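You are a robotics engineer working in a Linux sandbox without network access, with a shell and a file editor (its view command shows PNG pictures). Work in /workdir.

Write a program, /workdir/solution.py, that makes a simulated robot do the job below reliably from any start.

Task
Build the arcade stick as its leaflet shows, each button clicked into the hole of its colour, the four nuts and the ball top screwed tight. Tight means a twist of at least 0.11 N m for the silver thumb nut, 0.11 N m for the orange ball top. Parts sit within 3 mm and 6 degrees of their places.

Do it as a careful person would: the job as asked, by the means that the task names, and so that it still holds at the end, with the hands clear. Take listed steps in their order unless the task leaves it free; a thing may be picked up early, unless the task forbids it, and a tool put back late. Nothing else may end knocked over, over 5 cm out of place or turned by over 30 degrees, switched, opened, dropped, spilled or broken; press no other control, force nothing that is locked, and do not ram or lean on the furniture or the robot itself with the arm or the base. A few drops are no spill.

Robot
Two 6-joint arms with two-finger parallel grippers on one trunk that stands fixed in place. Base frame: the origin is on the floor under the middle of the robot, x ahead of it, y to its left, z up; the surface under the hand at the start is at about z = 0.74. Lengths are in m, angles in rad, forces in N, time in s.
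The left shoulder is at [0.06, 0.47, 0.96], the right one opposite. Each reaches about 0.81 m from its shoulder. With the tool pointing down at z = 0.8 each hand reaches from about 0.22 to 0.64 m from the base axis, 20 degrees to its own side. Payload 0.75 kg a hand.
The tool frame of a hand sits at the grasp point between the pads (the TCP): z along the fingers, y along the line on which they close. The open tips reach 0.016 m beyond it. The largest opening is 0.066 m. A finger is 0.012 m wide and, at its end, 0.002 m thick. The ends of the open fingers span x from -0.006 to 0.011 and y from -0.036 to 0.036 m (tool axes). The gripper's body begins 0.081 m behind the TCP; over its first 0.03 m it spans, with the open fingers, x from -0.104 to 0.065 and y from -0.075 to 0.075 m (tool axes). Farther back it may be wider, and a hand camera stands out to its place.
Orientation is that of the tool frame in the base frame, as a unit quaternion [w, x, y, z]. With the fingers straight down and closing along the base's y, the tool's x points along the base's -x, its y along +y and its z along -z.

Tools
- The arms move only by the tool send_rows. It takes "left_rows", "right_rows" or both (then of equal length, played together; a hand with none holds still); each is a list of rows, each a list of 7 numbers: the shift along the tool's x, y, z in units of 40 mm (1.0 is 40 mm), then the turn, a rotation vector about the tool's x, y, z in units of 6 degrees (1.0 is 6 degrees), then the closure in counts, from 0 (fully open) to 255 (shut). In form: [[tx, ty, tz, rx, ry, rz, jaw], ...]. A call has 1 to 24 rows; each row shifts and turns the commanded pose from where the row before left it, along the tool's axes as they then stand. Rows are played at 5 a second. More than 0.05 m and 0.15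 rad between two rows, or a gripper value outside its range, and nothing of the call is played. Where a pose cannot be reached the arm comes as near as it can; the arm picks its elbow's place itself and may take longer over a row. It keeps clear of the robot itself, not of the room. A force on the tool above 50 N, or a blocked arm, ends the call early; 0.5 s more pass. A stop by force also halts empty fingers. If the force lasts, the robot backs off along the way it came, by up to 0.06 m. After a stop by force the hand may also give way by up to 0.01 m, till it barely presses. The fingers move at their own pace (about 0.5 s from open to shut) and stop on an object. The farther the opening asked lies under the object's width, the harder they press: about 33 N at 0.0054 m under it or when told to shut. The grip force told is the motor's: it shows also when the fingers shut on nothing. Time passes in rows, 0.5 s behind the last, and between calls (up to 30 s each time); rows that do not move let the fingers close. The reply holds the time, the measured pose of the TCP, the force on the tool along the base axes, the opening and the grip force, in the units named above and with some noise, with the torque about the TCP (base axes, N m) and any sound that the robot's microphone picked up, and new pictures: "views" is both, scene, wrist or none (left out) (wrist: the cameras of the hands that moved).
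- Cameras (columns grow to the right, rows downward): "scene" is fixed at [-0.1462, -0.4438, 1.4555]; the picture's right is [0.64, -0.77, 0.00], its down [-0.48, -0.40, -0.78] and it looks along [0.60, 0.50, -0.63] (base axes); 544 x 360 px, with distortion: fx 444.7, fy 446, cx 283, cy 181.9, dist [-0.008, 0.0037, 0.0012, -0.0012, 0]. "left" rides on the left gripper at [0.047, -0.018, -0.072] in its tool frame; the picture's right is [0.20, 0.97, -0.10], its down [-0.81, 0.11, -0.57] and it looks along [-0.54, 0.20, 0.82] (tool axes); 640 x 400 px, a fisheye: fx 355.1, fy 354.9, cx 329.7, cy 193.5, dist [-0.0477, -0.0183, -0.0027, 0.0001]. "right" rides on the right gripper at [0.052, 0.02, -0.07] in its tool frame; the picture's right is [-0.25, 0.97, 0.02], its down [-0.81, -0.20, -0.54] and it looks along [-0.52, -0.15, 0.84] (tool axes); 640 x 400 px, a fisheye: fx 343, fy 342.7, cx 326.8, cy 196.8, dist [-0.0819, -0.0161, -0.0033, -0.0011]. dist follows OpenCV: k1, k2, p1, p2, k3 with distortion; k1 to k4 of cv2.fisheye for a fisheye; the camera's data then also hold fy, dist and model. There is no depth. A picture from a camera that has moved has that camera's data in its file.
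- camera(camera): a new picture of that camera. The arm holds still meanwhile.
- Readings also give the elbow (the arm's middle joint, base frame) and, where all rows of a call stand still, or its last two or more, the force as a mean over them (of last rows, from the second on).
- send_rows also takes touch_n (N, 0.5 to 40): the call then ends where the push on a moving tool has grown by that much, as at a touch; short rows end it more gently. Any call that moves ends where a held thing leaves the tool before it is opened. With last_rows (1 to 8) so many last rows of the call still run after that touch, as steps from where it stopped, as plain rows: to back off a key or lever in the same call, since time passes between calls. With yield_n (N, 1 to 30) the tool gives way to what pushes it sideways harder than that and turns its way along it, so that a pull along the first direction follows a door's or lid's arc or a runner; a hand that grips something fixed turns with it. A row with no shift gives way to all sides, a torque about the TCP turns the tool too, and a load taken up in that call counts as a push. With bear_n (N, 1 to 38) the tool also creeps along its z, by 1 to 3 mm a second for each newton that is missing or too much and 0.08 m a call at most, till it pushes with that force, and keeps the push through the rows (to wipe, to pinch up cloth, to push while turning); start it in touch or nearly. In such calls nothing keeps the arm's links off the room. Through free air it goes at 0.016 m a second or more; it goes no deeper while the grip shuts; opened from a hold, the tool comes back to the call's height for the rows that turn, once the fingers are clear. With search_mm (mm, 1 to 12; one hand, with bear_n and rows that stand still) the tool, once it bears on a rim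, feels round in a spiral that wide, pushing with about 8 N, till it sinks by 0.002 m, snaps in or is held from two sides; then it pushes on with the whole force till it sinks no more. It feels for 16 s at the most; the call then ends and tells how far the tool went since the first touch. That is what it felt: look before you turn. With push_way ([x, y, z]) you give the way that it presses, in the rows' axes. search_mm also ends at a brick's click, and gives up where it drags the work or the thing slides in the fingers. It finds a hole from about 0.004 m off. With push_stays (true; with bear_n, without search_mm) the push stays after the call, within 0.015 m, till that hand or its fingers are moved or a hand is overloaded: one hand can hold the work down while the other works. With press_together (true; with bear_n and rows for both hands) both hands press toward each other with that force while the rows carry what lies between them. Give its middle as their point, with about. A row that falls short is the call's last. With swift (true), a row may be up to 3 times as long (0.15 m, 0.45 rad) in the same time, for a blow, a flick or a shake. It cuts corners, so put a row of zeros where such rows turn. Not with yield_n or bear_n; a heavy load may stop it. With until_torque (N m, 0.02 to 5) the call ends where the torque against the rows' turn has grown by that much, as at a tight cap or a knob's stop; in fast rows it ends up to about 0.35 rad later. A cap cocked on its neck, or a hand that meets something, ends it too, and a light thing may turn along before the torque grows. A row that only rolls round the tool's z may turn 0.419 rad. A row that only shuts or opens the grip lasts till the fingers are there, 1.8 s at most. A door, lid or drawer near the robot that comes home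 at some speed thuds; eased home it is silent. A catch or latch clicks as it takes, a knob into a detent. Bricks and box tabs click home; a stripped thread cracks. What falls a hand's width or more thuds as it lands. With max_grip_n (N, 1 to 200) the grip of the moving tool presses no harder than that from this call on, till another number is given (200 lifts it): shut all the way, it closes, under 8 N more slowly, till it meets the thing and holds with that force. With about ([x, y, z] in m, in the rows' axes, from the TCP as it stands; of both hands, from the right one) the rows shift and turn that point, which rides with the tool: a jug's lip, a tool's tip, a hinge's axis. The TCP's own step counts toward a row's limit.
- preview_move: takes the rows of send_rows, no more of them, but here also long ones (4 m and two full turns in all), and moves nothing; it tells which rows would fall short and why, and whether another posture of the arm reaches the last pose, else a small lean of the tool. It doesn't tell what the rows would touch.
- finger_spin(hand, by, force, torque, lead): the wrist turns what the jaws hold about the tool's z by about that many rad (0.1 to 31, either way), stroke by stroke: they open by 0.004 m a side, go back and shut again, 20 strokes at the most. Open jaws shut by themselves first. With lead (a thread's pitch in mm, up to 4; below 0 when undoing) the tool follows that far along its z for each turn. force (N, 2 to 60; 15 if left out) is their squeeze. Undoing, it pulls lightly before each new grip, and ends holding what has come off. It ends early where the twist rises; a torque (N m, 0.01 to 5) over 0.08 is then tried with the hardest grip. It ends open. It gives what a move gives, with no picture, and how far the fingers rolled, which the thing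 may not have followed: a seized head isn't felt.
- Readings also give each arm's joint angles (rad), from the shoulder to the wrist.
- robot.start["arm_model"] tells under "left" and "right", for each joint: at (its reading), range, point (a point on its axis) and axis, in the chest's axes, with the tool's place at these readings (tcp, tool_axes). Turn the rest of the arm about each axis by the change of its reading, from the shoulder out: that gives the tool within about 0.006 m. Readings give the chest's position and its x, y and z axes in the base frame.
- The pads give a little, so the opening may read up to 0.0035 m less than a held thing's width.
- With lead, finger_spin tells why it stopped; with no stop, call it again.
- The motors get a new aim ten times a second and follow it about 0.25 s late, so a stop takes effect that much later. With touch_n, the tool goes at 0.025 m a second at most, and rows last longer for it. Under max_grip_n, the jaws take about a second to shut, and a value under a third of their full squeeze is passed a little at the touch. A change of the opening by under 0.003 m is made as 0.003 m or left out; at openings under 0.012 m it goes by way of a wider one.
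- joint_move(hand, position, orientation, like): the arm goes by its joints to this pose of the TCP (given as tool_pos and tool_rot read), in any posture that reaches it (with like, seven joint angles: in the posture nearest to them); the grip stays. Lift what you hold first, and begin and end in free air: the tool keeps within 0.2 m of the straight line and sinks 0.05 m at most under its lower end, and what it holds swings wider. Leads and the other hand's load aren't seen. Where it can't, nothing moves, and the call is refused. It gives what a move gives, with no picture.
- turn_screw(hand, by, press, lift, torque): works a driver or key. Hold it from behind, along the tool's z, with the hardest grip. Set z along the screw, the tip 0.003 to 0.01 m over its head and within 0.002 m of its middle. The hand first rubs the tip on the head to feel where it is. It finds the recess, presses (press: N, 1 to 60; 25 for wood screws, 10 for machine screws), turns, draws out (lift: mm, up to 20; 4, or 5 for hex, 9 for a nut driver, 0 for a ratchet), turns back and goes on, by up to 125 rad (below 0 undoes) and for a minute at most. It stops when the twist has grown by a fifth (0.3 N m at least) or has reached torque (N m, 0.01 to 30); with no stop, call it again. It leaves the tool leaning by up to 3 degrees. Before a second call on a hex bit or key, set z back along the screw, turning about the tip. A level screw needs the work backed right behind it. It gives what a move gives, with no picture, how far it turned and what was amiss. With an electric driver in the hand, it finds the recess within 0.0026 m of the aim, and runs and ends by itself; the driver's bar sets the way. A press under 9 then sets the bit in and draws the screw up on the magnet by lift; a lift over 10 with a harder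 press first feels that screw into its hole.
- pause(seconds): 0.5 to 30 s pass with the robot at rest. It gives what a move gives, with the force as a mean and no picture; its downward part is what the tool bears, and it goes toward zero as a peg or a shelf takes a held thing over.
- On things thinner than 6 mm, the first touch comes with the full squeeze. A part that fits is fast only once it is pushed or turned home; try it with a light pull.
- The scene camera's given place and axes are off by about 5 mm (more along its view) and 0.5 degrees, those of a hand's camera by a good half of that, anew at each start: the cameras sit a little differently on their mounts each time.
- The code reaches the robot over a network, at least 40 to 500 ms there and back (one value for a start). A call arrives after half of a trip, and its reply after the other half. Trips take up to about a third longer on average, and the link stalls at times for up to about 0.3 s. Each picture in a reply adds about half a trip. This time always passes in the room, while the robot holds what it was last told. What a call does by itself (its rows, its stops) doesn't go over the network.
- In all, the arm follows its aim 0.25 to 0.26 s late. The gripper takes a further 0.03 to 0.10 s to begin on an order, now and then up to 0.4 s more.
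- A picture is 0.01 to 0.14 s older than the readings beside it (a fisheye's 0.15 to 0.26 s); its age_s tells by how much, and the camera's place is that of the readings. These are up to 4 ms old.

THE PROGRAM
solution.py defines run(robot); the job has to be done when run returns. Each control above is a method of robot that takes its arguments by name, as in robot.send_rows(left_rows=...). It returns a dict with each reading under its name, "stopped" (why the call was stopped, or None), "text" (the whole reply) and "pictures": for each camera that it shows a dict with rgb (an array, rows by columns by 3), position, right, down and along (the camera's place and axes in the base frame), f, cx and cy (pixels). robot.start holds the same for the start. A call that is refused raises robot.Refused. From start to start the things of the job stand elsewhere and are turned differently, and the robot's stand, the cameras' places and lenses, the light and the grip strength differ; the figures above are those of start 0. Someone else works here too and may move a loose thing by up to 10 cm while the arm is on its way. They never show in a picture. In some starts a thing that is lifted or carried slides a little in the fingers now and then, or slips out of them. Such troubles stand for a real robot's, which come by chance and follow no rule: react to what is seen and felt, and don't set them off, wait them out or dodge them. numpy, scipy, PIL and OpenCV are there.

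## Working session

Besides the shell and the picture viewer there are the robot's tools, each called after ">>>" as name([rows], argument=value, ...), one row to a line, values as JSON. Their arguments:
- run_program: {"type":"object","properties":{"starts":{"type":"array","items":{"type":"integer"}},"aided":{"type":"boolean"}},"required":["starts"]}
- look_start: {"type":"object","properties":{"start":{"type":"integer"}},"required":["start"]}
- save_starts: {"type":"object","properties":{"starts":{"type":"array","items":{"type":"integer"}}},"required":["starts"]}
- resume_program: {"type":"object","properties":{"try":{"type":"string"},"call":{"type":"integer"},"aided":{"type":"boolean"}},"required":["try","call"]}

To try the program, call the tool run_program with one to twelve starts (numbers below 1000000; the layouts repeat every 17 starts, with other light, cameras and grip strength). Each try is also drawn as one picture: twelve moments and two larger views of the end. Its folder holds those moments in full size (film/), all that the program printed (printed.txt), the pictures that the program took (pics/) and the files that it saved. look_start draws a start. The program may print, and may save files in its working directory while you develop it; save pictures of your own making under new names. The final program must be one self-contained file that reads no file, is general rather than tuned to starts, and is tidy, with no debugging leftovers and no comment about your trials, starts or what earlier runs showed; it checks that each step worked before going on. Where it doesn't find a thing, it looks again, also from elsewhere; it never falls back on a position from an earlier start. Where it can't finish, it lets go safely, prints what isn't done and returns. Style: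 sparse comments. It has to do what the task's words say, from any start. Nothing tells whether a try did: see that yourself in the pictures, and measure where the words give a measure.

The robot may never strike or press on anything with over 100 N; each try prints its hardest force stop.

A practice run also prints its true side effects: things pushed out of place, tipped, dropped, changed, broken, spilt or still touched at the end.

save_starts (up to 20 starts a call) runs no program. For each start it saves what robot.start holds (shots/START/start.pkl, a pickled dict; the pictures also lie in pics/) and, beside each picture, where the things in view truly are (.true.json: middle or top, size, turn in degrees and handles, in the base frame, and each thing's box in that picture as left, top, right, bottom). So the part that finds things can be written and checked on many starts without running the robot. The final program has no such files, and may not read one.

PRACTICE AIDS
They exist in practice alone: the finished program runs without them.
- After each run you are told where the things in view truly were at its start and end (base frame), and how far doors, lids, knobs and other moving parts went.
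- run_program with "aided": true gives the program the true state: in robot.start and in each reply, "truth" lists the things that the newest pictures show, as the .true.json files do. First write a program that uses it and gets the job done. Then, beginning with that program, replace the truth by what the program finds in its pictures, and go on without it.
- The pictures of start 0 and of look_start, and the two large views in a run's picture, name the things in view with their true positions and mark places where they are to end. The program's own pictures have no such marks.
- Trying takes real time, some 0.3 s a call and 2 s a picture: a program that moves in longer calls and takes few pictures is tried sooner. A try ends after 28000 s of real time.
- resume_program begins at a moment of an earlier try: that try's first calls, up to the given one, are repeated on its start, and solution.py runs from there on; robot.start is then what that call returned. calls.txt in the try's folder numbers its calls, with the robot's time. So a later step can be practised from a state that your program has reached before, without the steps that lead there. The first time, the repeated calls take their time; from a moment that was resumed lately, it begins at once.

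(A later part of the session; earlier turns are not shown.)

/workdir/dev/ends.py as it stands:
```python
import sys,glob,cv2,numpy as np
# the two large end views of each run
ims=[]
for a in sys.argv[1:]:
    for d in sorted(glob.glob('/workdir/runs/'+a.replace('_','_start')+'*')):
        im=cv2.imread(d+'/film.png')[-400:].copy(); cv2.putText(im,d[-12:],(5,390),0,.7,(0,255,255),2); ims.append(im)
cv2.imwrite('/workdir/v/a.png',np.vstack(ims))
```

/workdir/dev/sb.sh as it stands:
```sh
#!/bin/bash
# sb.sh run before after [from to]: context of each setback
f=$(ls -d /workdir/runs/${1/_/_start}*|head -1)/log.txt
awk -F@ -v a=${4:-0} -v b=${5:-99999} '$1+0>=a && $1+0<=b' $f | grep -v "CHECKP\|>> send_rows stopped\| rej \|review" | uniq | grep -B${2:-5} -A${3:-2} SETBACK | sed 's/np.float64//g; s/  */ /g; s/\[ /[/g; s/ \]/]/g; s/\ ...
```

>>> run_program(starts=[203,212,215,205,213,217])

```text
start 203: the program ran to its end; ended at 1637 s after 931 calls; force stops 0; side effects: none; picture: runs/051_start203/film.png
truly, at the start (base frame, m): encoder board middle [0.628, -0.147, 0.753], turned 82.0 degrees; lever unit middle [0.654, 0.0, 0.78], turned -107.0 degrees; control panel middle [0.49, 0.407, 0.755], turned 24.0 degrees; shaft sleeve middle [0.344, 0.026, 0.755], turned 121.0 degrees; dust washer middle [0.38, 0.123, 0.748], turned -110.0 degrees; silver thumb nut middle [0.348, 0.228, 0.746], turned -105.0 degrees; silver thumb nut middle [0.343, 0.136, 0.746], turned 106.0 degrees; silver thumb nut middle [0.41, 0.276, 0.746], turned 28.0 degrees; silver thumb nut middle [0.412, 0.179, 0.746], turned -44.0 degrees; red arcade button middle [0.502, -0.206, 0.753], turned 38.0 degrees; red arcade button middle [0.454, -0.053, 0.753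], turned 23.0 degrees; yellow arcade button middle [0.664, -0.083, 0.753], turned 47.0 degrees; yellow arcade button middle [0.349, -0.104, 0.753], turned -96.0 degrees; green arcade button middle [0.347, -0.01, 0.753], turned -170.0 degrees; green arcade button middle [0.686, -0.206, 0.753], turned -35.0 degrees; blue arcade button middle [0.393, -0.216, 0.753], turned 32.0 degrees
truly, at the end (base frame, m): control panel middle [0.524, 0.152, 0.785], turned -91.0 degrees; shaft sleeve middle [0.525, 0.223, 0.799], turned 118.0 degrees; dust washer middle [0.525, 0.223, 0.788], turned -52.0 degrees; silver thumb nut middle [0.591, 0.259, 0.794], turned 138.0 degrees; silver thumb nut middle [0.458, 0.045, 0.794], turned -48.0 degrees; silver thumb nut middle [0.463, 0.262, 0.794], turned -101.0 degrees; silver thumb nut middle [0.587, 0.042, 0.794], turned 71.0 degrees; red arcade button middle [0.497, 0.172, 0.781], turned 65.0 degrees; red arcade button middle [0.534, 0.171, 0.781], turned 96.0 degrees; yellow arcade button middle [0.508, 0.136, 0.781], turned 126.0 degrees; yellow arcade button middle [0.546, 0.135, 0.781], turned -60.0 degrees; green arcade button middle [0.545, 0.1, 0.781], turned -171.0 degrees; green arcade button middle [0.507, 0.101, 0.781], turned -49.0 degrees; blue arcade button middle [0.503, 0.065, 0.781], turned -52.0 degrees; blue arcade button middle [0.54, 0.064, 0.781], turned -34.0 degrees; small start button middle [0.583, 0.117, 0.781], turned 163.0 degrees
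The nut is tight at 0.22 N m.
The nut is tight at 0.25 N m.
The nut is tight at 0.27 N m.
The nut is tight at 0.23 N m.
The ball is tight at 0.22 N m.

start 212: the program ran to its end; ended at 1800 s after 898 calls; force stops 0; side effects: none; picture: runs/051_start212/film.png
truly, at the start (base frame, m): encoder board middle [0.537, -0.293, 0.763], turned -94.0 degrees; lever unit middle [0.59, -0.177, 0.79], turned 95.0 degrees; control panel middle [0.471, 0.296, 0.764], turned -4.0 degrees; shaft sleeve middle [0.299, 0.22, 0.765], turned 3.0 degrees; dust washer middle [0.333, 0.013, 0.758], turned -121.0 degrees; silver thumb nut middle [0.35, 0.133, 0.756], turned -124.0 degrees; silver thumb nut middle [0.277, -0.129, 0.756], turned -53.0 degrees; silver thumb nut middle [0.377, 0.163, 0.756], turned -8.0 degrees; silver thumb nut middle [0.371, 0.04, 0.756], turned -4.0 degrees; red arcade button middle [0.314, -0.175, 0.763], turned 156.0 degrees; red arcade button middle [0.37, -0.11, 0.763], turned -138.0 degrees; yellow arcade button middle [0.28, -0.267, 0.763], turned 81.0 degrees; yellow arcade button middle [0.581, -0.33, 0.763], turned -77.0 degrees; green arcade button middle [0.425, -0.126, 0.763], turned 154.0 degrees; green arcade button middle [0.487, -0.348, 0.763], turned 38.0 degrees; blue arcade button middle [0.343, -0.333, 0.763], turned -96.0 degrees
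truly, at the end (base frame, m): control panel middle [0.48, 0.027, 0.795], turned -95.0 degrees; dust washer middle [0.486, 0.098, 0.798], turned -58.0 degrees; silver thumb nut middle [0.554, 0.13, 0.804], turned -52.0 degrees; silver thumb nut middle [0.407, -0.078, 0.804], turned -79.0 degrees; silver thumb nut middle [0.424, 0.141, 0.804], turned -22.0 degrees; silver thumb nut middle [0.536, -0.089, 0.804], turned 20.0 degrees; red arcade button middle [0.491, 0.046, 0.791], turned 91.0 degrees; red arcade button middle [0.453, 0.049, 0.791], turned -171.0 degrees; yellow arcade button middle [0.462, 0.012, 0.791], turned 13.0 degrees; yellow arcade button middle [0.5, 0.009, 0.791], turned 37.0 degrees; green arcade button middle [0.459, -0.024, 0.791], turned 114.0 degrees; green arcade button middle [0.497, -0.027, 0.791], turned 143.0 degrees; blue arcade button middle [0.453, -0.059, 0.791], turned 6.0 degrees; blue arcade button middle [0.49, -0.062, 0.791], turned 158.0 degrees; small start button middle [0.537, -0.012, 0.791], turned 144.0 degrees; orange ball top middle [0.486, 0.098, 0.843], turned -131.0 degrees
Setback: the lever is not where it was
The nut is tight at 0.24 N m.
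The nut is tight at 0.30 N m.
The nut is tight at 0.26 N m.
The nut is tight at 0.28 N m.
The ball is tight at 0.32 N m.

start 215: the program ran to its end; ended at 1649 s after 880 calls; force stops 0; side effects: none; picture: runs/051_start215/film.png
truly, at the start (base frame, m): encoder board middle [0.569, -0.017, 0.753], turned -83.0 degrees; lever unit middle [0.596, 0.076, 0.779], turned 91.0 degrees; control panel middle [0.404, 0.506, 0.755], turned 10.0 degrees; shaft sleeve middle [0.263, 0.163, 0.739], turned 97.0 degrees; dust washer middle [0.328, 0.225, 0.749], turned 95.0 degrees; silver thumb nut middle [0.277, 0.373, 0.747], turned -161.0 degrees; silver thumb nut middle [0.299, 0.201, 0.747], turned -101.0 degrees; silver thumb nut middle [0.315, 0.375, 0.747], turned -89.0 degrees; silver thumb nut middle [0.341, 0.345, 0.747], turned -173.0 degrees; red arcade button middle [0.283, -0.058, 0.748], turned 96.0 degrees; red arcade button middle [0.4, 0.051, 0.754], turned -132.0 degrees; yellow arcade button middle [0.334, 0.299, 0.754], turned -1.0 degrees; yellow arcade button middle [0.473, -0.037, 0.754], turned -155.0 degrees; green arcade button middle [0.385, -0.119, 0.746], turned -155.0 degrees; green arcade button middle [0.501, -0.113, 0.748], turned -61.0 degrees; blue arcade button middle [0.636, -0.106, 0.746], turned -100.0 degrees
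truly, at the end (base frame, m): control panel middle [0.458, 0.265, 0.784], turned -83.0 degrees; shaft sleeve middle [0.45, 0.331, 0.796], turned 95.0 degrees; dust washer middle [0.45, 0.331, 0.786], turned 162.0 degrees; silver thumb nut middle [0.409, 0.157, 0.792], turned -104.0 degrees; silver thumb nut middle [0.529, 0.171, 0.792], turned 67.0 degrees; silver thumb nut middle [0.505, 0.373, 0.792], turned -5.0 degrees; silver thumb nut middle [0.386, 0.359, 0.792], turned -110.0 degrees; red arcade button middle [0.43, 0.28, 0.78], turned -49.0 degrees; red arcade button middle [0.465, 0.284, 0.78], turned -103.0 degrees; yellow arcade button middle [0.48, 0.252, 0.78], turned -19.0 degrees; yellow arcade button middle [0.445, 0.248, 0.78], turned -46.0 degrees; green arcade button middle [0.484, 0.219, 0.78], turned 160.0 degrees; green arcade button middle [0.449, 0.215, 0.78], turned 158.0 degrees; blue arcade button middle [0.449, 0.182, 0.78], turned 22.0 degrees; blue arcade button middle [0.484, 0.186, 0.78], turned 14.0 degrees; small start button middle [0.517, 0.24, 0.78], turned 39.0 degrees
Setback: the lever is not where it was
The nut is tight at 0.21 N m.
The nut is tight at 0.22 N m.
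The nut is tight at 0.28 N m.
The nut is tight at 0.24 N m.
The ball is tight at 0.39 N m.

start 205: the program ran to its end; ended at 2288 s after 1206 calls; force stops 0; side effects: none; picture: runs/051_start205/film.png
truly, at the start (base frame, m): encoder board middle [0.552, -0.33, 0.757], turned -103.0 degrees; lever unit middle [0.588, -0.221, 0.783], turned -108.0 degrees; control panel middle [0.574, 0.232, 0.758], turned -16.0 degrees; shaft sleeve middle [0.404, 0.215, 0.759], turned -120.0 degrees; dust washer middle [0.401, -0.008, 0.752], turned 86.0 degrees; silver thumb nut middle [0.424, -0.05, 0.75], turned -53.0 degrees; silver thumb nut middle [0.359, 0.019, 0.75], turned -129.0 degrees; silver thumb nut middle [0.526, 0.139, 0.75], turned -103.0 degrees; silver thumb nut middle [0.442, 0.053, 0.75], turned 101.0 degrees; red arcade button middle [0.322, -0.157, 0.757], turned -58.0 degrees; red arcade button middle [0.491, -0.357, 0.757], turned -33.0 degrees; yellow arcade button middle [0.416, -0.191, 0.757], turned 102.0 degrees; yellow arcade button middle [0.372, -0.315, 0.757], turned -177.0 degrees; green arcade button middle [0.438, -0.439, 0.749], turned -61.0 degrees; green arcade button middle [0.318, -0.401, 0.749], turned -21.0 degrees; blue arcade button middle [0.511, -0.21, 0.757], turned 138.0 degrees
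truly, at the end (base frame, m): control panel middle [0.545, -0.017, 0.788], turned -103.0 degrees; shaft sleeve middle [0.561, 0.051, 0.801], turned -44.0 degrees; dust washer middle [0.561, 0.051, 0.791], turned 140.0 degrees; silver thumb nut middle [0.583, -0.135, 0.796], turned 177.0 degrees; silver thumb nut middle [0.461, -0.107, 0.796], turned 23.0 degrees; silver thumb nut middle [0.63, 0.072, 0.796], turned 128.0 degrees; silver thumb nut middle [0.508, 0.1, 0.796], turned -116.0 degrees; red arcade button middle [0.523, 0.008, 0.784], turned 8.0 degrees; red arcade button middle [0.559, 0.0, 0.784], turned -83.0 degrees; yellow arcade button middle [0.562, -0.037, 0.784], turned 21.0 degrees; yellow arcade button middle [0.526, -0.028, 0.784], turned 106.0 degrees; green arcade button middle [0.554, -0.07, 0.784], turned -100.0 degrees; green arcade button middle [0.519, -0.062, 0.784], turned -96.0 degrees; blue arcade button middle [0.543, -0.103, 0.784], turned 153.0 degrees; blue arcade button middle [0.507, -0.095, 0.784], turned -65.0 degrees; small start button middle [0.594, -0.062, 0.784], turned 125.0 degrees
The nut is tight at 0.30 N m.
The nut is tight at 0.30 N m.
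The nut is tight at 0.23 N m.
The nut is tight at 0.25 N m.
Setback: the yellow button is not in its hole
Setback: the yellow button is not where it was
Setback: the yellow button is not where it was
Setback: the yellow button is not where it was
Setback: the fingers missed the yellow button
Setback: no loose yellow was found
The ball is tight at 0.50 N m.

start 213: the program ran to its end; ended at 2100 s after 1057 calls; force stops 0; side effects: none; picture: runs/051_start213/film.png
truly, at the start (base frame, m): encoder board middle [0.572, -0.205, 0.757], turned -59.0 degrees; lever unit middle [0.562, -0.077, 0.783], turned 87.0 degrees; control panel middle [0.592, 0.345, 0.758], turned -12.0 degrees; shaft sleeve middle [0.4, 0.2, 0.759], turned -148.0 degrees; dust washer middle [0.414, 0.104, 0.752], turned -107.0 degrees; silver thumb nut middle [0.435, 0.329, 0.75], turned -81.0 degrees; silver thumb nut middle [0.47, 0.253, 0.75], turned 42.0 degrees; silver thumb nut middle [0.467, 0.179, 0.75], turned -113.0 degrees; silver thumb nut middle [0.476, 0.212, 0.75], turned 81.0 degrees; red arcade button middle [0.494, -0.265, 0.757], turned -6.0 degrees; red arcade button middle [0.341, -0.046, 0.757], turned -84.0 degrees; yellow arcade button middle [0.417, -0.122, 0.757], turned -127.0 degrees; yellow arcade button middle [0.317, -0.115, 0.757], turned 40.0 degrees; green arcade button middle [0.329, -0.252, 0.75], turned 146.0 degrees; green arcade button middle [0.439, -0.081, 0.757], turned -29.0 degrees; blue arcade button middle [0.39, 0.057, 0.757], turned -83.0 degrees
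truly, at the end (base frame, m): control panel middle [0.551, 0.099, 0.788], turned -102.0 degrees; shaft sleeve middle [0.566, 0.168, 0.801], turned -131.0 degrees; dust washer middle [0.567, 0.167, 0.791], turned -28.0 degrees; silver thumb nut middle [0.635, 0.19, 0.796], turned -27.0 degrees; silver thumb nut middle [0.59, -0.016, 0.796], turned -95.0 degrees; silver thumb nut middle [0.468, 0.01, 0.796], turned -55.0 degrees; silver thumb nut middle [0.513, 0.216, 0.796], turned -138.0 degrees; red arcade button middle [0.529, 0.124, 0.784], turned -88.0 degrees; red arcade button middle [0.564, 0.116, 0.784], turned -30.0 degrees; yellow arcade button middle [0.533, 0.088, 0.784], turned -87.0 degrees; yellow arcade button middle [0.568, 0.08, 0.784], turned 64.0 degrees; green arcade button middle [0.525, 0.054, 0.784], turned -107.0 degrees; green arcade button middle [0.561, 0.046, 0.784], turned -32.0 degrees; blue arcade button middle [0.55, 0.013, 0.784], turned 152.0 degrees; blue arcade button middle [0.514, 0.021, 0.784], turned 111.0 degrees; small start button middle [0.6, 0.055, 0.784], turned -166.0 degrees
The nut is tight at 0.37 N m.
The nut is tight at 0.29 N m.
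The nut is tight at 0.30 N m.
The nut is tight at 0.28 N m.
Setback: the red button is not where it was
The ball is tight at 0.35 N m.

start 217: the program ran to its end; ended at 1982 s after 1059 calls; force stops 0; side effects: none; picture: runs/051_start217/film.png
truly, at the start (base frame, m): encoder board middle [0.538, -0.313, 0.758], turned -104.0 degrees; lever unit middle [0.644, -0.13, 0.784], turned -21.0 degrees; control panel middle [0.572, 0.24, 0.759], turned 160.0 degrees; shaft sleeve middle [0.324, -0.104, 0.76], turned 63.0 degrees; dust washer middle [0.394, 0.002, 0.753], turned -111.0 degrees; silver thumb nut middle [0.384, 0.109, 0.752], turned 146.0 degrees; silver thumb nut middle [0.357, 0.01, 0.752], turned -67.0 degrees; silver thumb nut middle [0.506, 0.147, 0.752], turned -44.0 degrees; silver thumb nut middle [0.428, 0.091, 0.752], turned -123.0 degrees; red arcade button middle [0.469, -0.408, 0.751], turned -106.0 degrees; red arcade button middle [0.375, -0.205, 0.758], turned -151.0 degrees; yellow arcade button middle [0.302, -0.166, 0.758], turned 35.0 degrees; yellow arcade button middle [0.421, -0.38, 0.751], turned -8.0 degrees; green arcade button middle [0.343, -0.358, 0.751], turned 66.0 degrees; green arcade button middle [0.262, -0.375, 0.751], turned 18.0 degrees; blue arcade button middle [0.301, -0.219, 0.758], turned -171.0 degrees
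truly, at the end (base frame, m): control panel middle [0.531, -0.009, 0.788], turned -103.0 degrees; shaft sleeve middle [0.547, 0.056, 0.801], turned 106.0 degrees; dust washer middle [0.547, 0.056, 0.791], turned -68.0 degrees; silver thumb nut middle [0.45, -0.096, 0.796], turned 15.0 degrees; silver thumb nut middle [0.568, -0.123, 0.796], turned -107.0 degrees; silver thumb nut middle [0.614, 0.078, 0.796], turned -23.0 degrees; silver thumb nut middle [0.496, 0.105, 0.796], turned -167.0 degrees; red arcade button middle [0.51, 0.015, 0.785], turned -164.0 degrees; red arcade button middle [0.544, 0.007, 0.785], turned -58.0 degrees; yellow arcade button middle [0.513, -0.02, 0.785], turned -35.0 degrees; yellow arcade button middle [0.548, -0.028, 0.785], turned 112.0 degrees; green arcade button middle [0.54, -0.061, 0.785], turned 177.0 degrees; green arcade button middle [0.506, -0.053, 0.785], turned -102.0 degrees; blue arcade button middle [0.495, -0.085, 0.785], turned 177.0 degrees; blue arcade button middle [0.529, -0.093, 0.785], turned 151.0 degrees; small start button middle [0.579, -0.052, 0.785], turned -47.0 degrees
The nut is tight at 0.25 N m.
The nut is tight at 0.25 N m.
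The nut is tight at 0.27 N m.
The nut is tight at 0.29 N m.
The ball is tight at 0.41 N m.
```

```bash
cd /workdir && export OMP_NUM_THREADS=1; python3 dev/ends.py 051_203 051_212 051_215 051_205 051_213 051_217; for s in 212 215 213; do echo == $s; W=150 dev/sb.sh 051_$s 5 5; done
```

```text
== 212
61@138 at [0.75 -0.05 -9.49] 0
65@144 #5 work case 0.78/0.67 [0.29 -0.21 -0.33] [-0.2 -0. -0.1]
65@144 #6 inspect board 0.86/1.00 [0.79 0.32 -2.05] [0.8 -1.5 0.2]
65@144 LEG lever right 40 True 0 [590.19 -170.44 748.97] [484.01 104.21 754.11] 7.71
67@149 #7 refind lever 0.24/0.97 [12.66 -6.51 -0.59] [0.1 0.7 -11.2] 0.24
67@149 SETBACK the lever is not where it was
113@234 fallen? lever [((0.32), [484, 104, 761.0], 1)]
113@234 looked around [('lever', [551, -218, 748.0], 1)] 20
113@234 LEG lever right 40 True 0 [550.34 -217.56 748.14] [484.03 104.13 754.03] 7.76
115@264 #8 refind lever 0.79/0.93 [0.35 -1.03 0.1] [-0.2 -0.2 0.2] 0.79
119@270 gripped lever 8.0 8.97 [0.7 0.19 0.11]
== 215
82@167 at [-0.6 -0.48 -8.54] 0
86@174 #8 work case 0.81/0.58 [-0.13 0.09 -0.02] [0. 0. -0.]
86@174 #9 inspect board 0.83/1.00 [-0.09 0.09 0.23] [-0.4 -0.7 0.]
86@174 LEG lever left 32 True 0 [595.76 80.86 743.36] [449.54 334.17 747.34] 2.83
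88@178 #10 refind lever 0.40/1.00 [10.41 -4.86 -1.18] [-0.2 1.8 6.3] 0.39
88@178 SETBACK the lever is not where it was
134@256 fallen? lever []
134@256 looked around [('lever', [506, 98, 743.0], 0)] 20
134@256 LEG lever left 8 True 0 [505.95 98.16 742.56] [449.52 334.24 747.17] 0.66
136@292 #11 refind lever 0.76/1.00 [0.22 -0.81 -0.68] [0.1 -0.2 0.3] 0.76
140@299 gripped lever 47.2 48.10 [-1.1 -0.84 0.15]
== 213
594@1174 pressed 32 [-0.1 0.22 1.54] [7.2, -4.1, 20.5] 16
595@1177 >> send_rows heard: snap
595@1177 pressed 39 [0.43 -0.24 0.27] [-9, 7.4, 35.8] 16
596@1179 LEG red right 0 False 0 [489.59 -264.78 743.05] [391. -61. 742.05] 4.50
599@1188 #47 refind red 0.00/0.00 [-6.38 7.98 0.] [0. 0. 0.] 0.0
599@1188 SETBACK the red button is not where it was
645@1269 fallen? red []
645@1269 looked around [('red', [487, -273, 748.0], 84)] 20
645@1269 LEG red right 40 False 0 [487.07 -273.24 748.19] [358. -58. 742.05] 7.55
648@1284 #48 refind red 0.85/1.00 [-2.94 -0.63 -0.7] [-3.7 4.5 0.3] 0.85
651@1290 gripped red 29.9 31.63 [-0.44 0.84 0.87]
```

View /workdir/v/a.png

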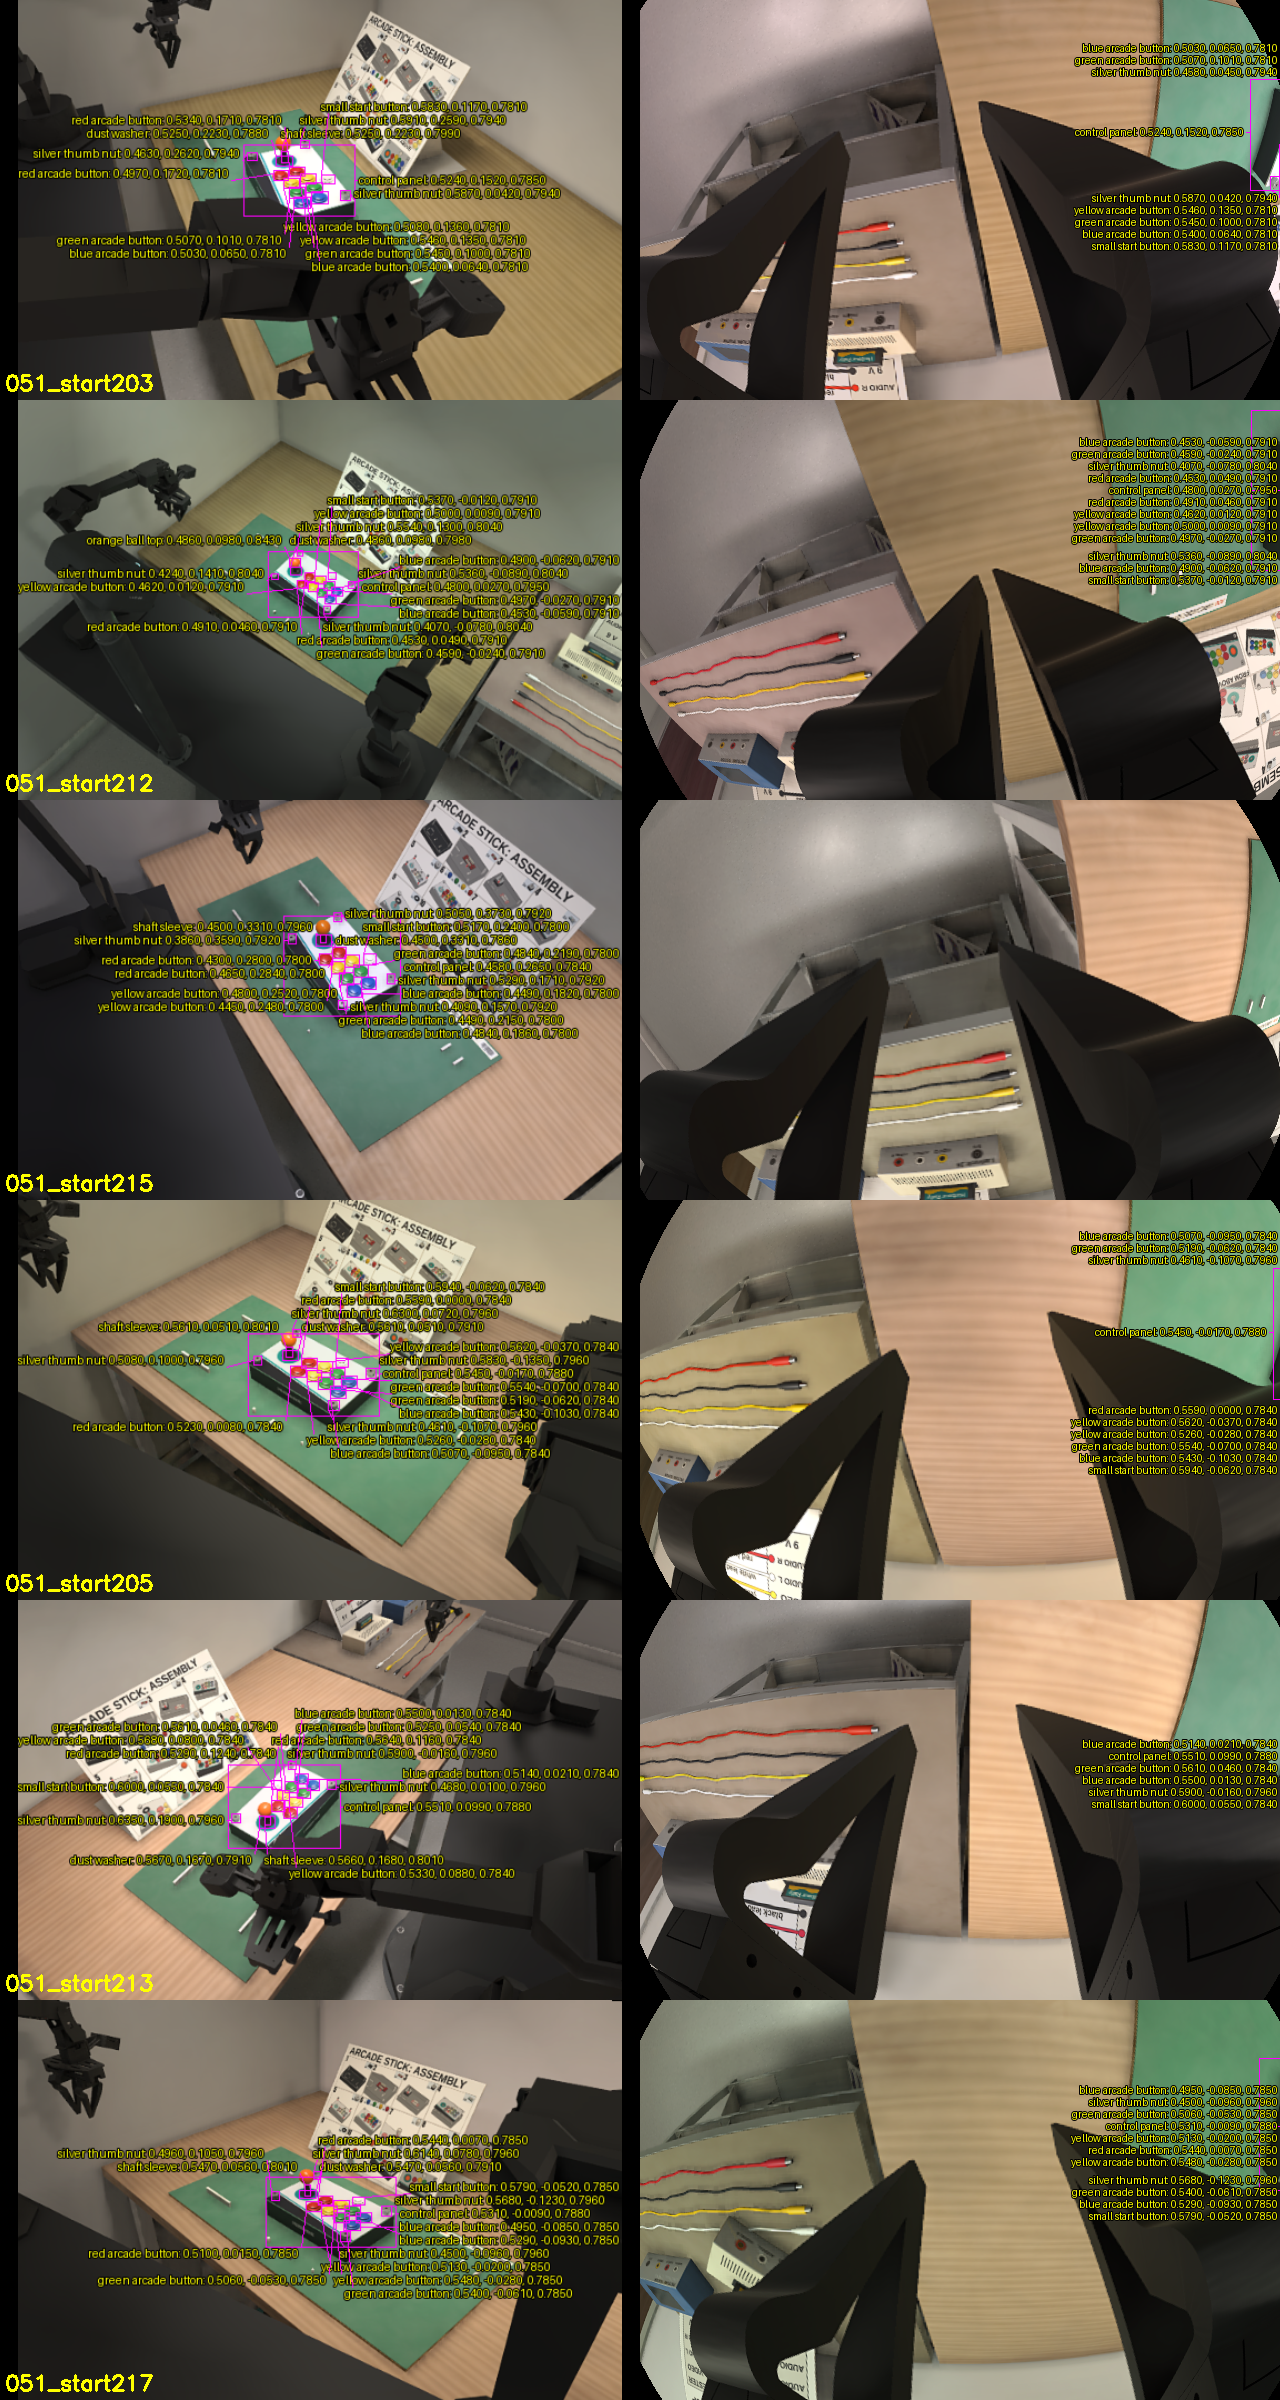

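```bash
cd /workdir && export OMP_NUM_THREADS=1 && n=$(grep -n SETBACK runs/051_start205/log.txt | head -1 | cut -d: -f1); sed -n "$((n-22)),$((n+75))p" runs/051_start205/log.txt | tr -s ' ' | cut -c1-170
```

```text
580@1114 at [-1.26 0.32 -0.2 ] 0
581@1119 at [ 0.06 0.26 -1.59] 0
582@1121 at [ 3.3 2.56 -4.68] 0
583@1126 at [ 2.47 1.9 -4.12] 0
585@1129 at [-0.91 0.3 4.44] 0
586@1130 at [-0.79 0.69 -1.04] 0
587@1135 at [ 1.82 0.33 -2.45] 0
588@1137 at [ 2.68 1.96 -3.66] 0
589@1142 at [ 2.82 2.07 -4.49] 0
592@1145 swung 0.41 0.383 [-18.7 16.75 -1.67]
592@1145 #56 hold yellow 0.38/0.82 [-1.3 -2. -0.15] [-0. -0. -0.4] 0.383 0.278
592@1145 #57 work panel 0.88/0.39 [-0.29 0.02 -0.19] [-0. 0. 0.]
595@1151 at [0.22 0.77 6.65] 0
596@1152 at [-1.43 -0.73 -0.79] 0
597@1157 at [ 1.78 0.21 -2.37] 0
598@1159 at [ 2.43 1.2 -3.1 ] 0
599@1164 at [ 2.38 1.31 -3.3 ] 0
602@1168 at [0.12 1.22 2.75] 0
603@1169 at [ 0.32 0.71 -1.69] 0
604@1174 at [ 2.05 0.58 -2.93] 0
605@1176 at [ 3.93 2.92 -5.02] 0
606@1181 at [ 4.36 3.02 -7.17] 0
612@1190 SETBACK the yellow button is not in its hole
658@1271 review panel 0.849 0.802 [-0.32 0.56 0.48]
658@1271 fallen? yellow [(np.float64(0.51), [522.0, -21.0, 786.0], 1), (np.float64(0.37), [521.0, -24.0, 770.0], 0), (np.float64(0.66), [517.0, -28.0, 785.0], 28)]
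658@1271 rej yellow 0.51 [522. -21. 786.]
658@1271 looked around [('yellow', [517.0, -28.0, 785.0], 28)] 20
658@1271 CHECKPOINT 2026
658@1271 LEG yellow right 24 True 0 [524.24 -21.39 782.94] [521.68 -24.03 780.22] 3.777
660@1281 #58 refind yellow 0.32/1.00 [-2.38 -3.53 0.43] [-2.5 20.4 -4.1] 0.32
660@1281 SETBACK the yellow button is not where it was
706@1362 review panel 0.83 0.802 [-0.07 -0.29 -0.04]
706@1362 fallen? yellow [(np.float64(0.48), [521.0, -24.0, 767.0], 0), (np.float64(0.65), [519.0, -28.0, 783.0], 24)]
706@1362 rej yellow 0.48 [521. -24. 767.]
706@1362 looked around [('yellow', [519.0, -28.0, 783.0], 24)] 20
706@1362 CHECKPOINT 2100
706@1362 LEG yellow left 32 True 0 [523.92 -21.39 781.69] [521.62 -24.34 780.19] 4.789
708@1376 #59 refind yellow 0.34/1.00 [-0.7 -3.1 0.05] [ 4.5 18.1 3.6] 0.336
708@1376 SETBACK the yellow button is not where it was
754@1457 review panel 0.828 0.796 [-0.09 -0. 0.21]
754@1457 fallen? yellow [(np.float64(0.36), [521.0, -25.0, 770.0], 0), (np.float64(0.58), [523.0, -23.0, 807.0], 171)]
754@1457 looked around [('yellow', [523.0, -23.0, 807.0], 171)] 20
754@1457 CHECKPOINT 2174
754@1457 LEG green right 16 True 0 [ 436.07 -436.21 735.28] [549.76 -66.12 780.39] 1.913
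756@1467 #60 refind green 0.76/1.00 [-0.47 0.46 0.7 ] [ 0. 0. -0.5] 0.763
759@1472 gripped green 30.2 31.809 [-0.36 0.88 0.64]
760@1474 rose [ 0.99 0.52 20.14]
762@1475 #61 hold green 0.91/0.81 [0.68 0.25 0.28] [0. 0. 0.1] 0.91 0.85
764@1480 #62 hold green 0.86/0.79 [-0.71 -0.57 -0.57] [ 0. 0. -0.1] 0.859 0.874
764@1480 #63 work panel 0.78/0.30 [ 0.38 -0.6 -0.56] [-0. -0.1 0.1]
767@1485 at [ 0.54 -0.06 5.08] 0
768@1486 at [-0.09 -0.19 -2.61] 0
769@1492 at [-0.12 -0.34 -7.9 ] 0
770@1493 at [ -0.16 -0.24 -11.46] 0
770@1493 at [ -0.16 -0.24 -11.46] 0
775@1501 >> send_rows heard: snap
775@1501 pressed 12 [0.46 0.95 0.85] [-1.8, -1.4, 14.3] 24
776@1502 CHECKPOINT 2224
776@1502 LEG green right 16 True 0 [ 315.13 -397.85 734.99] [514.51 -58.84 779.79] 2.609
778@1507 #64 refind green 0.76/1.00 [-0.44 0.19 0.54] [ 0.1 -0.1 0.5] 0.763
781@1512 gripped green 30.2 31.809 [ 1.62 -2.19 -0.73]
782@1514 rose [ 2.84 -0.67 21.44]
784@1515 #65 hold green 0.81/0.81 [ 0.78 -0.3 0.35] [ 0. -0. 0.1] 0.806 0.807
786@1521 #66 hold green 0.58/0.83 [-0.04 -0.32 0.12] [0. 0. 0.5] 0.58 0.601
786@1521 #67 work panel 0.89/0.26 [-0.46 -0.28 0.31] [-0.1 -0. -0.1]
788@1525 at [ 0.04 -0.2 3.51] 0
789@1527 at [-0.06 0.11 -1.95] 0
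790@1532 at [ 0.84 -0.27 -3.19] 0
791@1534 at [ 0.72 -0.18 -11.13] 0
791@1534 at [ 0.72 -0.18 -11.13] 0
797@1542 >> send_rows heard: snap
797@1542 pressed 12 [1.16 0.5 0.04] [-1.9, -4.2, 14.0] 16
798@1544 CHECKPOINT 2275
798@1544 LEG blue right 8 True 0 [ 507.79 -206.29 743.58] [ 538.49 -100.07 780.28] 1.182
800@1546 #68 refind blue 0.79/1.00 [-0.06 -0.94 -0.58] [ 0.1 -0.1 0.8] 0.789
804@1553 gripped blue 30.2 31.809 [ 0.39 0.14 -0.04]
805@1554 rose [ 0.71 0.95 20.59]
807@1555 #69 hold blue 0.82/0.79 [ 0.39 -0.5 0.33] [-0. -0. -0.3] 0.82 0.808
809@1558 #70 hold blue 0.66/0.79 [-0.31 -0.13 0.25] [ 0. 0. -0.3] 0.664 0.649
809@1558 #71 work panel 0.79/0.25 [0.18 0.09 0.06] [0.1 0.1 0. ]
812@1564 at [-1.19 -1.25 3.32] 0
813@1565 at [-0.12 -0.05 -2.35] 0
814@1570 at [-0.31 0.09 -6.22] 0
815@1572 at [ -0.06 -0.46 -11.56] 0
815@1572 at [ -0.06 -0.46 -11.56] 0
820@1580 >> send_rows heard: snap
820@1580 pressed 12 [-1. -0.6 0.1] [2.3, 1.5, 17.3] 16
821@1581 CHECKPOINT 2323
821@1581 LEG blue right 8 True 0 [348.93 -9.97 743.34] [502.92 -92.06 780.19] 1.013
825@1586 #72 refind blue 0.79/1.00 [ 0.49 -0.62 -0.7 ] [-0. 0. 9.6] 0.792
828@1591 gripped blue 30.2 31.809 [-0.77 0.33 -0.32]
829@1593 rose [-0.34 -0.13 19.33]
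831@1594 #73 hold blue 0.71/0.81 [ 0.46 -0.51 -0.38] [-0. -0. 0.1] 0.714 0.714
833@1597 #74 hold blue 0.60/0.81 [-0.12 0.01 -0.12] [ 0. 0. -0.3] 0.597 0.636
833@1597 #75 work panel 0.82/0.21 [-0.17 0.16 -0.27] [ 0. -0.1 -0. ]
836@1602 at [-0.77 0.41 3.14] 0
837@1604 at [-0.5 -0.32 -2.96] 0
837@1604 at [-0.5 -0.32 -2.96] 0
```

```bash
cd /workdir && sed -n 215,478p src/g_find.py
```

```text
            for _ in range(max(12 // len(poses), 4)):
                if np.isfinite(cost.min()):
                    cell = np.unravel_index(cost.argmin(), cost.shape)
                    cost[norm(self.ground - self.ground[cell]) < 0.04] = np.inf
                    spots.append((pose + self.ground[cell], cramped[cell]))
        return spots

    def find_big(self, views, thing, span):
        swing = 48 * DEG if thing is self.case else np.pi
        fit = max((spot(view, thing, span, swing) for view in views), key=merit)
        if merit(fit) > 0.5:
            thing.pose = flat_pose(fit.pose.p, fit.pose.yaw)
        return merit(fit) > 0.5

    def calibrate(self, views, rough=False):
        sightings = []
        for view, thing in itertools.product(views, (self.case, self.panel)):
            fit = (spot(view, thing, 0.04, 8 * DEG) if rough
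                   else Fit([view], thing.shape, thing.pose, [5 * MM] * 3 + [0.02] * 3, (10, 6, 3, 2)))
            if fit.support > 0.6 and fit.share > 0.25:
                sightings.append((thing, fit.marks[0]))
        self.resize(adjust(sightings))
        self.level = self.case.pose.p[2] - FEET * self.size
        for view in views:
            view.arm.settle(view)

    def take_stock(self, views):
        if not (self.find_big(views, self.case, 0.22) and self.find_big(views, self.panel, 0.25)):
            return False
        self.things = [self.case, self.panel]
        for rough in (True, False, False):
            self.calibrate(views, rough)
        self.find_backdrop(views)
        self.find_loose(views)
        self.first_views, self.first_places = views, [(thing.kind, thing.middle) for thing in self.things]
        # The washer lies across two blocks, which fingers that close from the sides would catch with it.
        self.misses = [Pose(thing.pose.p, self.backdrop.R @ turn(UP * yaw)) for thing in self.of_kind("washer")
                       for yaw in (-0.5, 0.5)]
        return True

    def find_loose(self, views, lost=None, fallen=()):
        """Adds the missing parts that rest on the bench; fallen holds graded poses elsewhere for the lost kind."""
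        plane = grid(*BENCH_HALF, 2 * MM) + vec(*BENCH_MIDDLE[:2], self.level)
        for _ in range(2):
            clear, kinds = [self.clear_view(view) for view in views], list(filter(self.missing, PARTS))
            pictures = layers(clear, plane) if kinds else None
            for kind in kinds:
                found = self.search(clear, pictures, plane, kind) + list(fallen) * (kind == lost)
                for grade, pose in sorted(found, key=first, reverse=True):
                    thing = Thing(kind, pose, self.shapes)
                    if grade > 0.45 and self.missing(kind) and self.vacant(thing.foot, kind):
                        self.things.append(thing)
                        thing.merit = grade  # DEV
                    elif grade > 0.45: log('   rej', kind, round(grade, 2), (pose.p / MM).round())  # DEV
        self.bare, self.seen = np.zeros((2,) + self.ground.shape[:2])
        for view in views:
            self.note_ground(view)

    def review(self, views, kind, seats):
        """Finds everything loose anew; a part of the given kind may also have fallen onto the work or into a seat."""
        face, hidden = self.face, self.hidden_by()
        uncovered = [view.without(hidden, 0) for view in views]
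        for thing in dict.fromkeys((face, self.panel)):
            rough = max((spot(view, thing, 0.12, 32 * DEG) for view in uncovered), key=merit)
            if merit(rough) < 0.4 and thing is not face:
                rough = max((spot(view, thing, 0.3, np.pi) for view in uncovered), key=merit)
            fit = max((Fit(best_views(uncovered, pose.p, 0.09, 5), thing.shape, pose, [4 * MM] * 3 + [0.02] * 3)
                       for pose in (thing.pose, rough.pose)), key=lambda fit: fit.support)
            log('review', thing.kind, merit(rough), fit.support, (fit.pose.p - thing.pose.p) / MM)  # DEV
            if fit.support > 0.45:
                thing.pose = fit.pose
        self.put_work(flat_pose(face.pose.p, face.pose.yaw))
        self.things = [thing for thing in self.things if thing.kind not in PARTS or thing.seat is not None]
        self.find_loose(views, kind, self.search_work(views, kind, seats) if kind in PARTS else ())

    def search_work(self, views, kind, seats):
        """Graded poses of a part that has fallen onto the work or into one of these seats."""
        if kind == "sleeve" and seats and self.sleeved(views):
            return [(2, self.case.pose @ seats[0])]
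        views, shape = [view.without(self.hidden_by(), 2, self.deck - MM) for view in views], self.shapes[kind]
        plane = self.face.pose(grid(122, 77, 2) * self.size) * FLAT + UP * self.deck
        found = self.search(views, layers(views, plane), plane, kind)
        for seat in seats * (kind != "sleeve"):
            pose = self.case.pose @ seat
            place = pose.p * FLAT + UP * self.deck
            rgb = mosaic(views, place + ring(4 * MM, 0)[None])
            if kind not in BUTTONS or np.mean(likeness(kind, rgb) * (rgb.max(-1) > 95)) > 0.5:
                fit = Fit(best_views(views, place, 0.02, 4), shape, pose, [0.5 * MM, 0.5 * MM, 4 * MM] + [0.01] * 3)
                found.append((1.2 * fit.support * (norm(fit.pose.p - pose.p - 2 * MM * UP) < 5.5 * MM), fit.pose))
                if kind in BUTTONS:
                    found.append(self.fit_resting(views, kind, place, True))
        log('   fallen?', kind, [(round(g, 2), (p.p / MM).round().tolist(), round(p.tilt / DEG)) for g, p in found if g > 0.3])  # DEV
        return found

    def sleeved(self, views):
        """Whether the lever's bright shaft shows dark right down to the panel."""
        shaft = self.panel.pose(box(SEAT[:1], SEAT[1:], range(2, 12)) * self.size)
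        log('   sleeved', likeness("sleeve", mosaic(views, shaft[None])).mean(), mosaic(views, shaft[None]).mean((0, 1)))  # DEV
        return likeness("sleeve", mosaic(views, shaft[None])).mean() > 0.6

    def search(self, views, pictures, plane, kind):
        """Graded poses of parts of a kind that rest on the plane."""
        shape, pitch = self.shapes[kind], norm(plane[0, 1] - plane[0, 0])
        score = np.max([blobs(likeness(kind, pictures[height]), shape.radius / pitch, shape.span / pitch)
                        for height in ((33,) if kind == "lever" else (1, 12))], axis=0)
        score = score * np.where(self.on_bench(plane), 1, 0.2)
        peaks = (score == ndimage.maximum_filter(score, int(shape.radius / pitch) * 2 + 1)) & (score > 0.03)
        places = [place for place in plane[peaks][np.argsort(-score[peaks])] if self.vacant(place, kind)]
        found = []
        for place in places[:self.missing(kind) + 16]:
            if sum(grade > 0.8 for grade, _ in found) < self.missing(kind):
                grade, pose = self.fit_resting(views, kind, place)
                found.append((grade - 0.5 * self.lookalike(kind, pose) if grade > 0.45 else 0, pose))
        return found

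    def lookalike(self, kind, pose):
        """How well something that lay there from the start, and was not such a part, passes for one."""
        shape, middle = self.shapes[kind], pose(self.shapes[kind].middle)
        views = best_views(self.first_views, middle, min(shape.radius, 0.02), 4)
        if not views or any(other == kind and norm(place - middle) < 0.025 for other, place in self.first_places):
            return 0
        fit = Fit(views, shape, pose, RESTING_SLACK, (6, 4, 2))
        return merit(fit) * self.resemblance(views, kind, fit.pose)

    def find_backdrop(self, views):
        """The leaflet stands behind the middle of the mat's far edge."""
        plane = self.ground + UP * self.level
        mat = ndimage.binary_opening(likeness("mat", mosaic(views, plane)) > 0.7, iterations=5)
        mat &= (abs(self.case.pose.inv(plane)[..., :2]) < (0.42, 0.26)).all(-1)
        angle = cv2.minAreaRect(np.float32(plane[mat][:, :2] / MM))[2] * DEG
        away = turn(UP * wrap(angle, np.pi / 2))
        depth, across, _ = (plane[mat] @ away).T
        self.backdrop = Pose(away @ vec(depth.max() + 25 * MM, (across.min() + across.max()) / 2, self.level), away)

    def on_bench(self, points):
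        depth, across, _ = np.moveaxis(-self.backdrop.inv(points) / self.size, -1, 0)
        ahead = points[..., 0] > PEDESTAL_EDGE[0] - 0.02
        return ahead & (depth > 0) & (depth < BENCH_DEPTH) & (abs(across) < BENCH_END)

    def floor_under(self, thing):
        floors = vec(self.level - MAT * self.size, self.level, self.deck)
        return floors[floors < thing.foot[2] + 4 * MM].max(initial=floors[0])

    def vacant(self, place, kind):
        room = min(0.6 * self.shapes[kind].radius, 8 * MM)
        solids = [solid for thing in self.things[1:] if thing.seat is None for solid in thing.solids]
        solids.append(self.case.pose(box((-125, 125), (-80, 80), (FLOOR,)) * self.size))
        return all(outside(place, solid) > room or solid[:, 2].max() < place[2] + 2 * MM for solid in solids)

    def fit_resting(self, views, kind, place, cocked=False):
        shape = self.shapes[kind]
        views = best_views(views, place + UP * 12 * MM, min(shape.radius, 0.02), 4)
        pitch = max(shape.radius / 10, 1.8 * MM)
        levels = (-MAT, 0, MAT) if kind in ("board", "washer") else (-MAT, -MAT / 2, 0)
        levels = [z for z in levels if z >= 0 or place[2] < self.level + MM]
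        shifts = np.vstack([grid(6 * pitch, 6 * pitch, pitch).reshape(-1, 3) + UP * z * self.size for z in levels])
        found, cocked = [(0, None)], cocked or kind == "lever"
        for poses in resting_poses(kind, shape, place, cocked) if views else ():
            for pose in scan(views, shape, poses, shifts, 0.8 * pitch)[:2]:
                fit = (Fit(views, shape, pose, COCKED_SLACK, (10, 6, 4, 2)) if cocked and pose.tilt
                       else Fit(views, shape, pose, RESTING_SLACK, (6, 4, 2)))
                found.append((merit(fit) * self.resemblance(views, kind, fit.pose), fit.pose))
            if max(map(first, found)) > 0.8:
                break
        return max(found, key=first)

    def refind(self, view, thing):
        """Takes a loose thing's place from a close picture; another height or posture has to fit clearly better."""
        view, shape = self.clear_view(view, thing), thing.shape
        pitch = np.clip(shape.radius / 10, 1.2 * MM, 2 * MM)

        def fitted(pose, sinking):
            rocking = 0.1 if pose.tilt > 0.5 or thing.middle[2] > self.level + RIM * self.size else 0.005
            return Fit([view], shape, pose, [3 * MM, 3 * MM, sinking, rocking, rocking, 0.1], (8, 5, 3, 2))

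        shifts = grid(8 * MM, 8 * MM, pitch).reshape(-1, 3)
        fit = fitted(scan([view], shape, [thing.pose], shifts, 0.8 * pitch)[0], 0.5 * MM)
        rivals = [fitted(fit.pose, 3 * MM)]
        if thing.kind in TOPPLED_TILTS and (thing.toppled or merit(fit) < 0.65):
            place = thing.middle * FLAT + UP * max(self.floor_under(thing), self.level)
            grade, pose = self.fit_resting([view], thing.kind, place)
            rivals += [fitted(pose, 0.5 * MM)] if grade > 0.6 else []
        if max(map(merit, rivals)) > merit(fit) + 0.05: log('   rivals', merit(fit), [(round(merit(r), 2), round(float(r.pose(shape.middle)[2] - thing.middle[2]) / MM, 1)) for r in rivals])  # DEV
        fit = max([fit] + [rival for rival in rivals if merit(rival) > merit(fit) + 0.1], key=merit)
        note('refind', view, thing, fit, merit(fit))  # DEV
        if merit(fit) < 0.4:
            raise Astray(f"the {thing.name} is not where it was")
        before, thing.pose = thing.pose, fit.pose
        if before.axis @ fit.pose.axis < 0.93:
            raise Trouble(f"the {thing.name} lies another way than it seemed")
        spin = (before.inv @ fit.pose).yaw
        thing.pose @= flat_pose(0 * UP, wrap(spin, 2 * np.pi / SYMMETRY.get(thing.kind, 360)) - spin)

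    def hidden_by(self, thing=None):
        """What stands out from the work's face, of the seated parts other than this thing."""
        return [np.maximum(solid, (-1, -1, self.deck)) for other in self.things for solid in other.solids
                if other.seat is not None and other not in (thing, self.face) and solid[:, 2].max() > self.deck]

    def follow_work(self, view, load=None):
        """Takes the case's exact place from a picture; a larger shift is believed only where it fits clearly better."""
        face, slack = self.face, vec(2 * MM, 2 * MM, 0.7 * MM, 0.002, 0.002, 0.015)
        height = UP * (self.level + (FEET if face is self.case else FEET + RIM) * self.size)
        view = view.without(self.hidden_by(), 0).without(load.solids if load else [], 3)

        def fitted(pose, slack, reaches):
            return Fit([view], face.shape, flat_pose(pose.p * FLAT + height, pose.yaw), slack, reaches)

        fit, wider = fitted(face.pose, slack / (5, 5, 1, 1, 1, 3), (4, 3, 2)), fitted(face.pose, slack, (12, 7, 4, 2))
        if max(fit.support, wider.support) < 0.7:
            wider = max(wider, fitted(spot(view, face, 0.025, 8 * DEG).pose, slack, (12, 7, 4, 2)), key=merit)
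        fit = wider if wider.support > fit.support + 0.03 else fit
        note('work', view, face, fit)  # DEV
        if fit.support < 0.45:
            raise Astray("the case is not where it was")
        self.put_work(fit.pose)

    def seated(self, view, thing):
        """Whether a picture shows a part down on its seat."""
        if thing is not self.panel:
            self.follow_work(view, thing)
        if thing.kind == "sleeve":
            return self.sleeved([view])
        view = view.without(self.hidden_by(thing))
        if thing.kind == "washer":
            pose = scan([view], thing.shape, [thing.pose], np.arange(12)[:, None] * MM * UP, MM)[0]
            fit = max((Fit([view], thing.shape, start, [0.2 * MM, 0.2 * MM, 3 * MM] + [0.005] * 3, (5, 3, 2))
                       for start in (thing.pose, pose)), key=merit)
        else:
            fit = Fit([view], thing.shape, thing.pose, [4 * MM] * 3 + [0.04] * 3, (12, 7, 4, 2))
        note('inspect', view, thing, fit)  # DEV
        raised, tipped = (fit.pose.p - thing.pose.p)[2], fit.pose.tilt * thing.shape.radius
        if raised > 3 * MM or tipped > 3.5 * MM or fit.support < 0.33:
            return False
        if thing is self.panel:
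            self.put_work(flat_pose(fit.pose.p, fit.pose.yaw))
        return True

    def put_work(self, face_pose):
        self.case.pose = face_pose if self.face is self.case else face_pose @ self.panel.seat.inv
        for thing in self.things:
            if thing.seat is not None:
                thing.pose = self.case.pose @ thing.seat

    def resemblance(self, views, kind, pose):
        """About 1 where the kind's colour fills the outline and does not go on beyond it."""
        shape = self.shapes[kind]
        solid = shape.solids[0]
        inner = pose(solid.mean(0) + (solid - solid.mean(0)) * vec(0.5, 0.7)[:, None, None])
        around = (ring(shape.span, 0) + pose(shape.middle))[None]
        filled = np.concatenate([[0]] + [likeness(kind, rgb)[free] for rgb, free in (v.sample(inner) for v in views)])
        beyond = np.percentile(likeness(kind, mosaic(views, around)), 85) if kind in ("nut", "white", "sleeve") else 0.3
        return (ramp(filled.mean(), 0, 0.4 if kind in TINTS else 0.15) * (1.2 - 0.4 * ramp(beyond, 0.15, 0.45))
                * (1 if self.on_bench(pose.p) else 0.55))


def balance(arm, views):
    """Scales a camera's colours so that the mat has its usual green."""
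    plane = grid(0.15, 0.3, 5 * MM) + BENCH_MIDDLE
    pixels = np.vstack([rgb[free] for rgb, free in (view.sample(plane) for view in views)])
    red, blue, light = tones(pixels)
    factor = MAT_COLOUR / np.median(pixels[(red + blue < -0.25) & (red < -0.08) & (light > -0.9)], axis=0)
    arm.gain = arm.gain * factor
    for view in views:
        view.rgb *= np.float32(factor)
```

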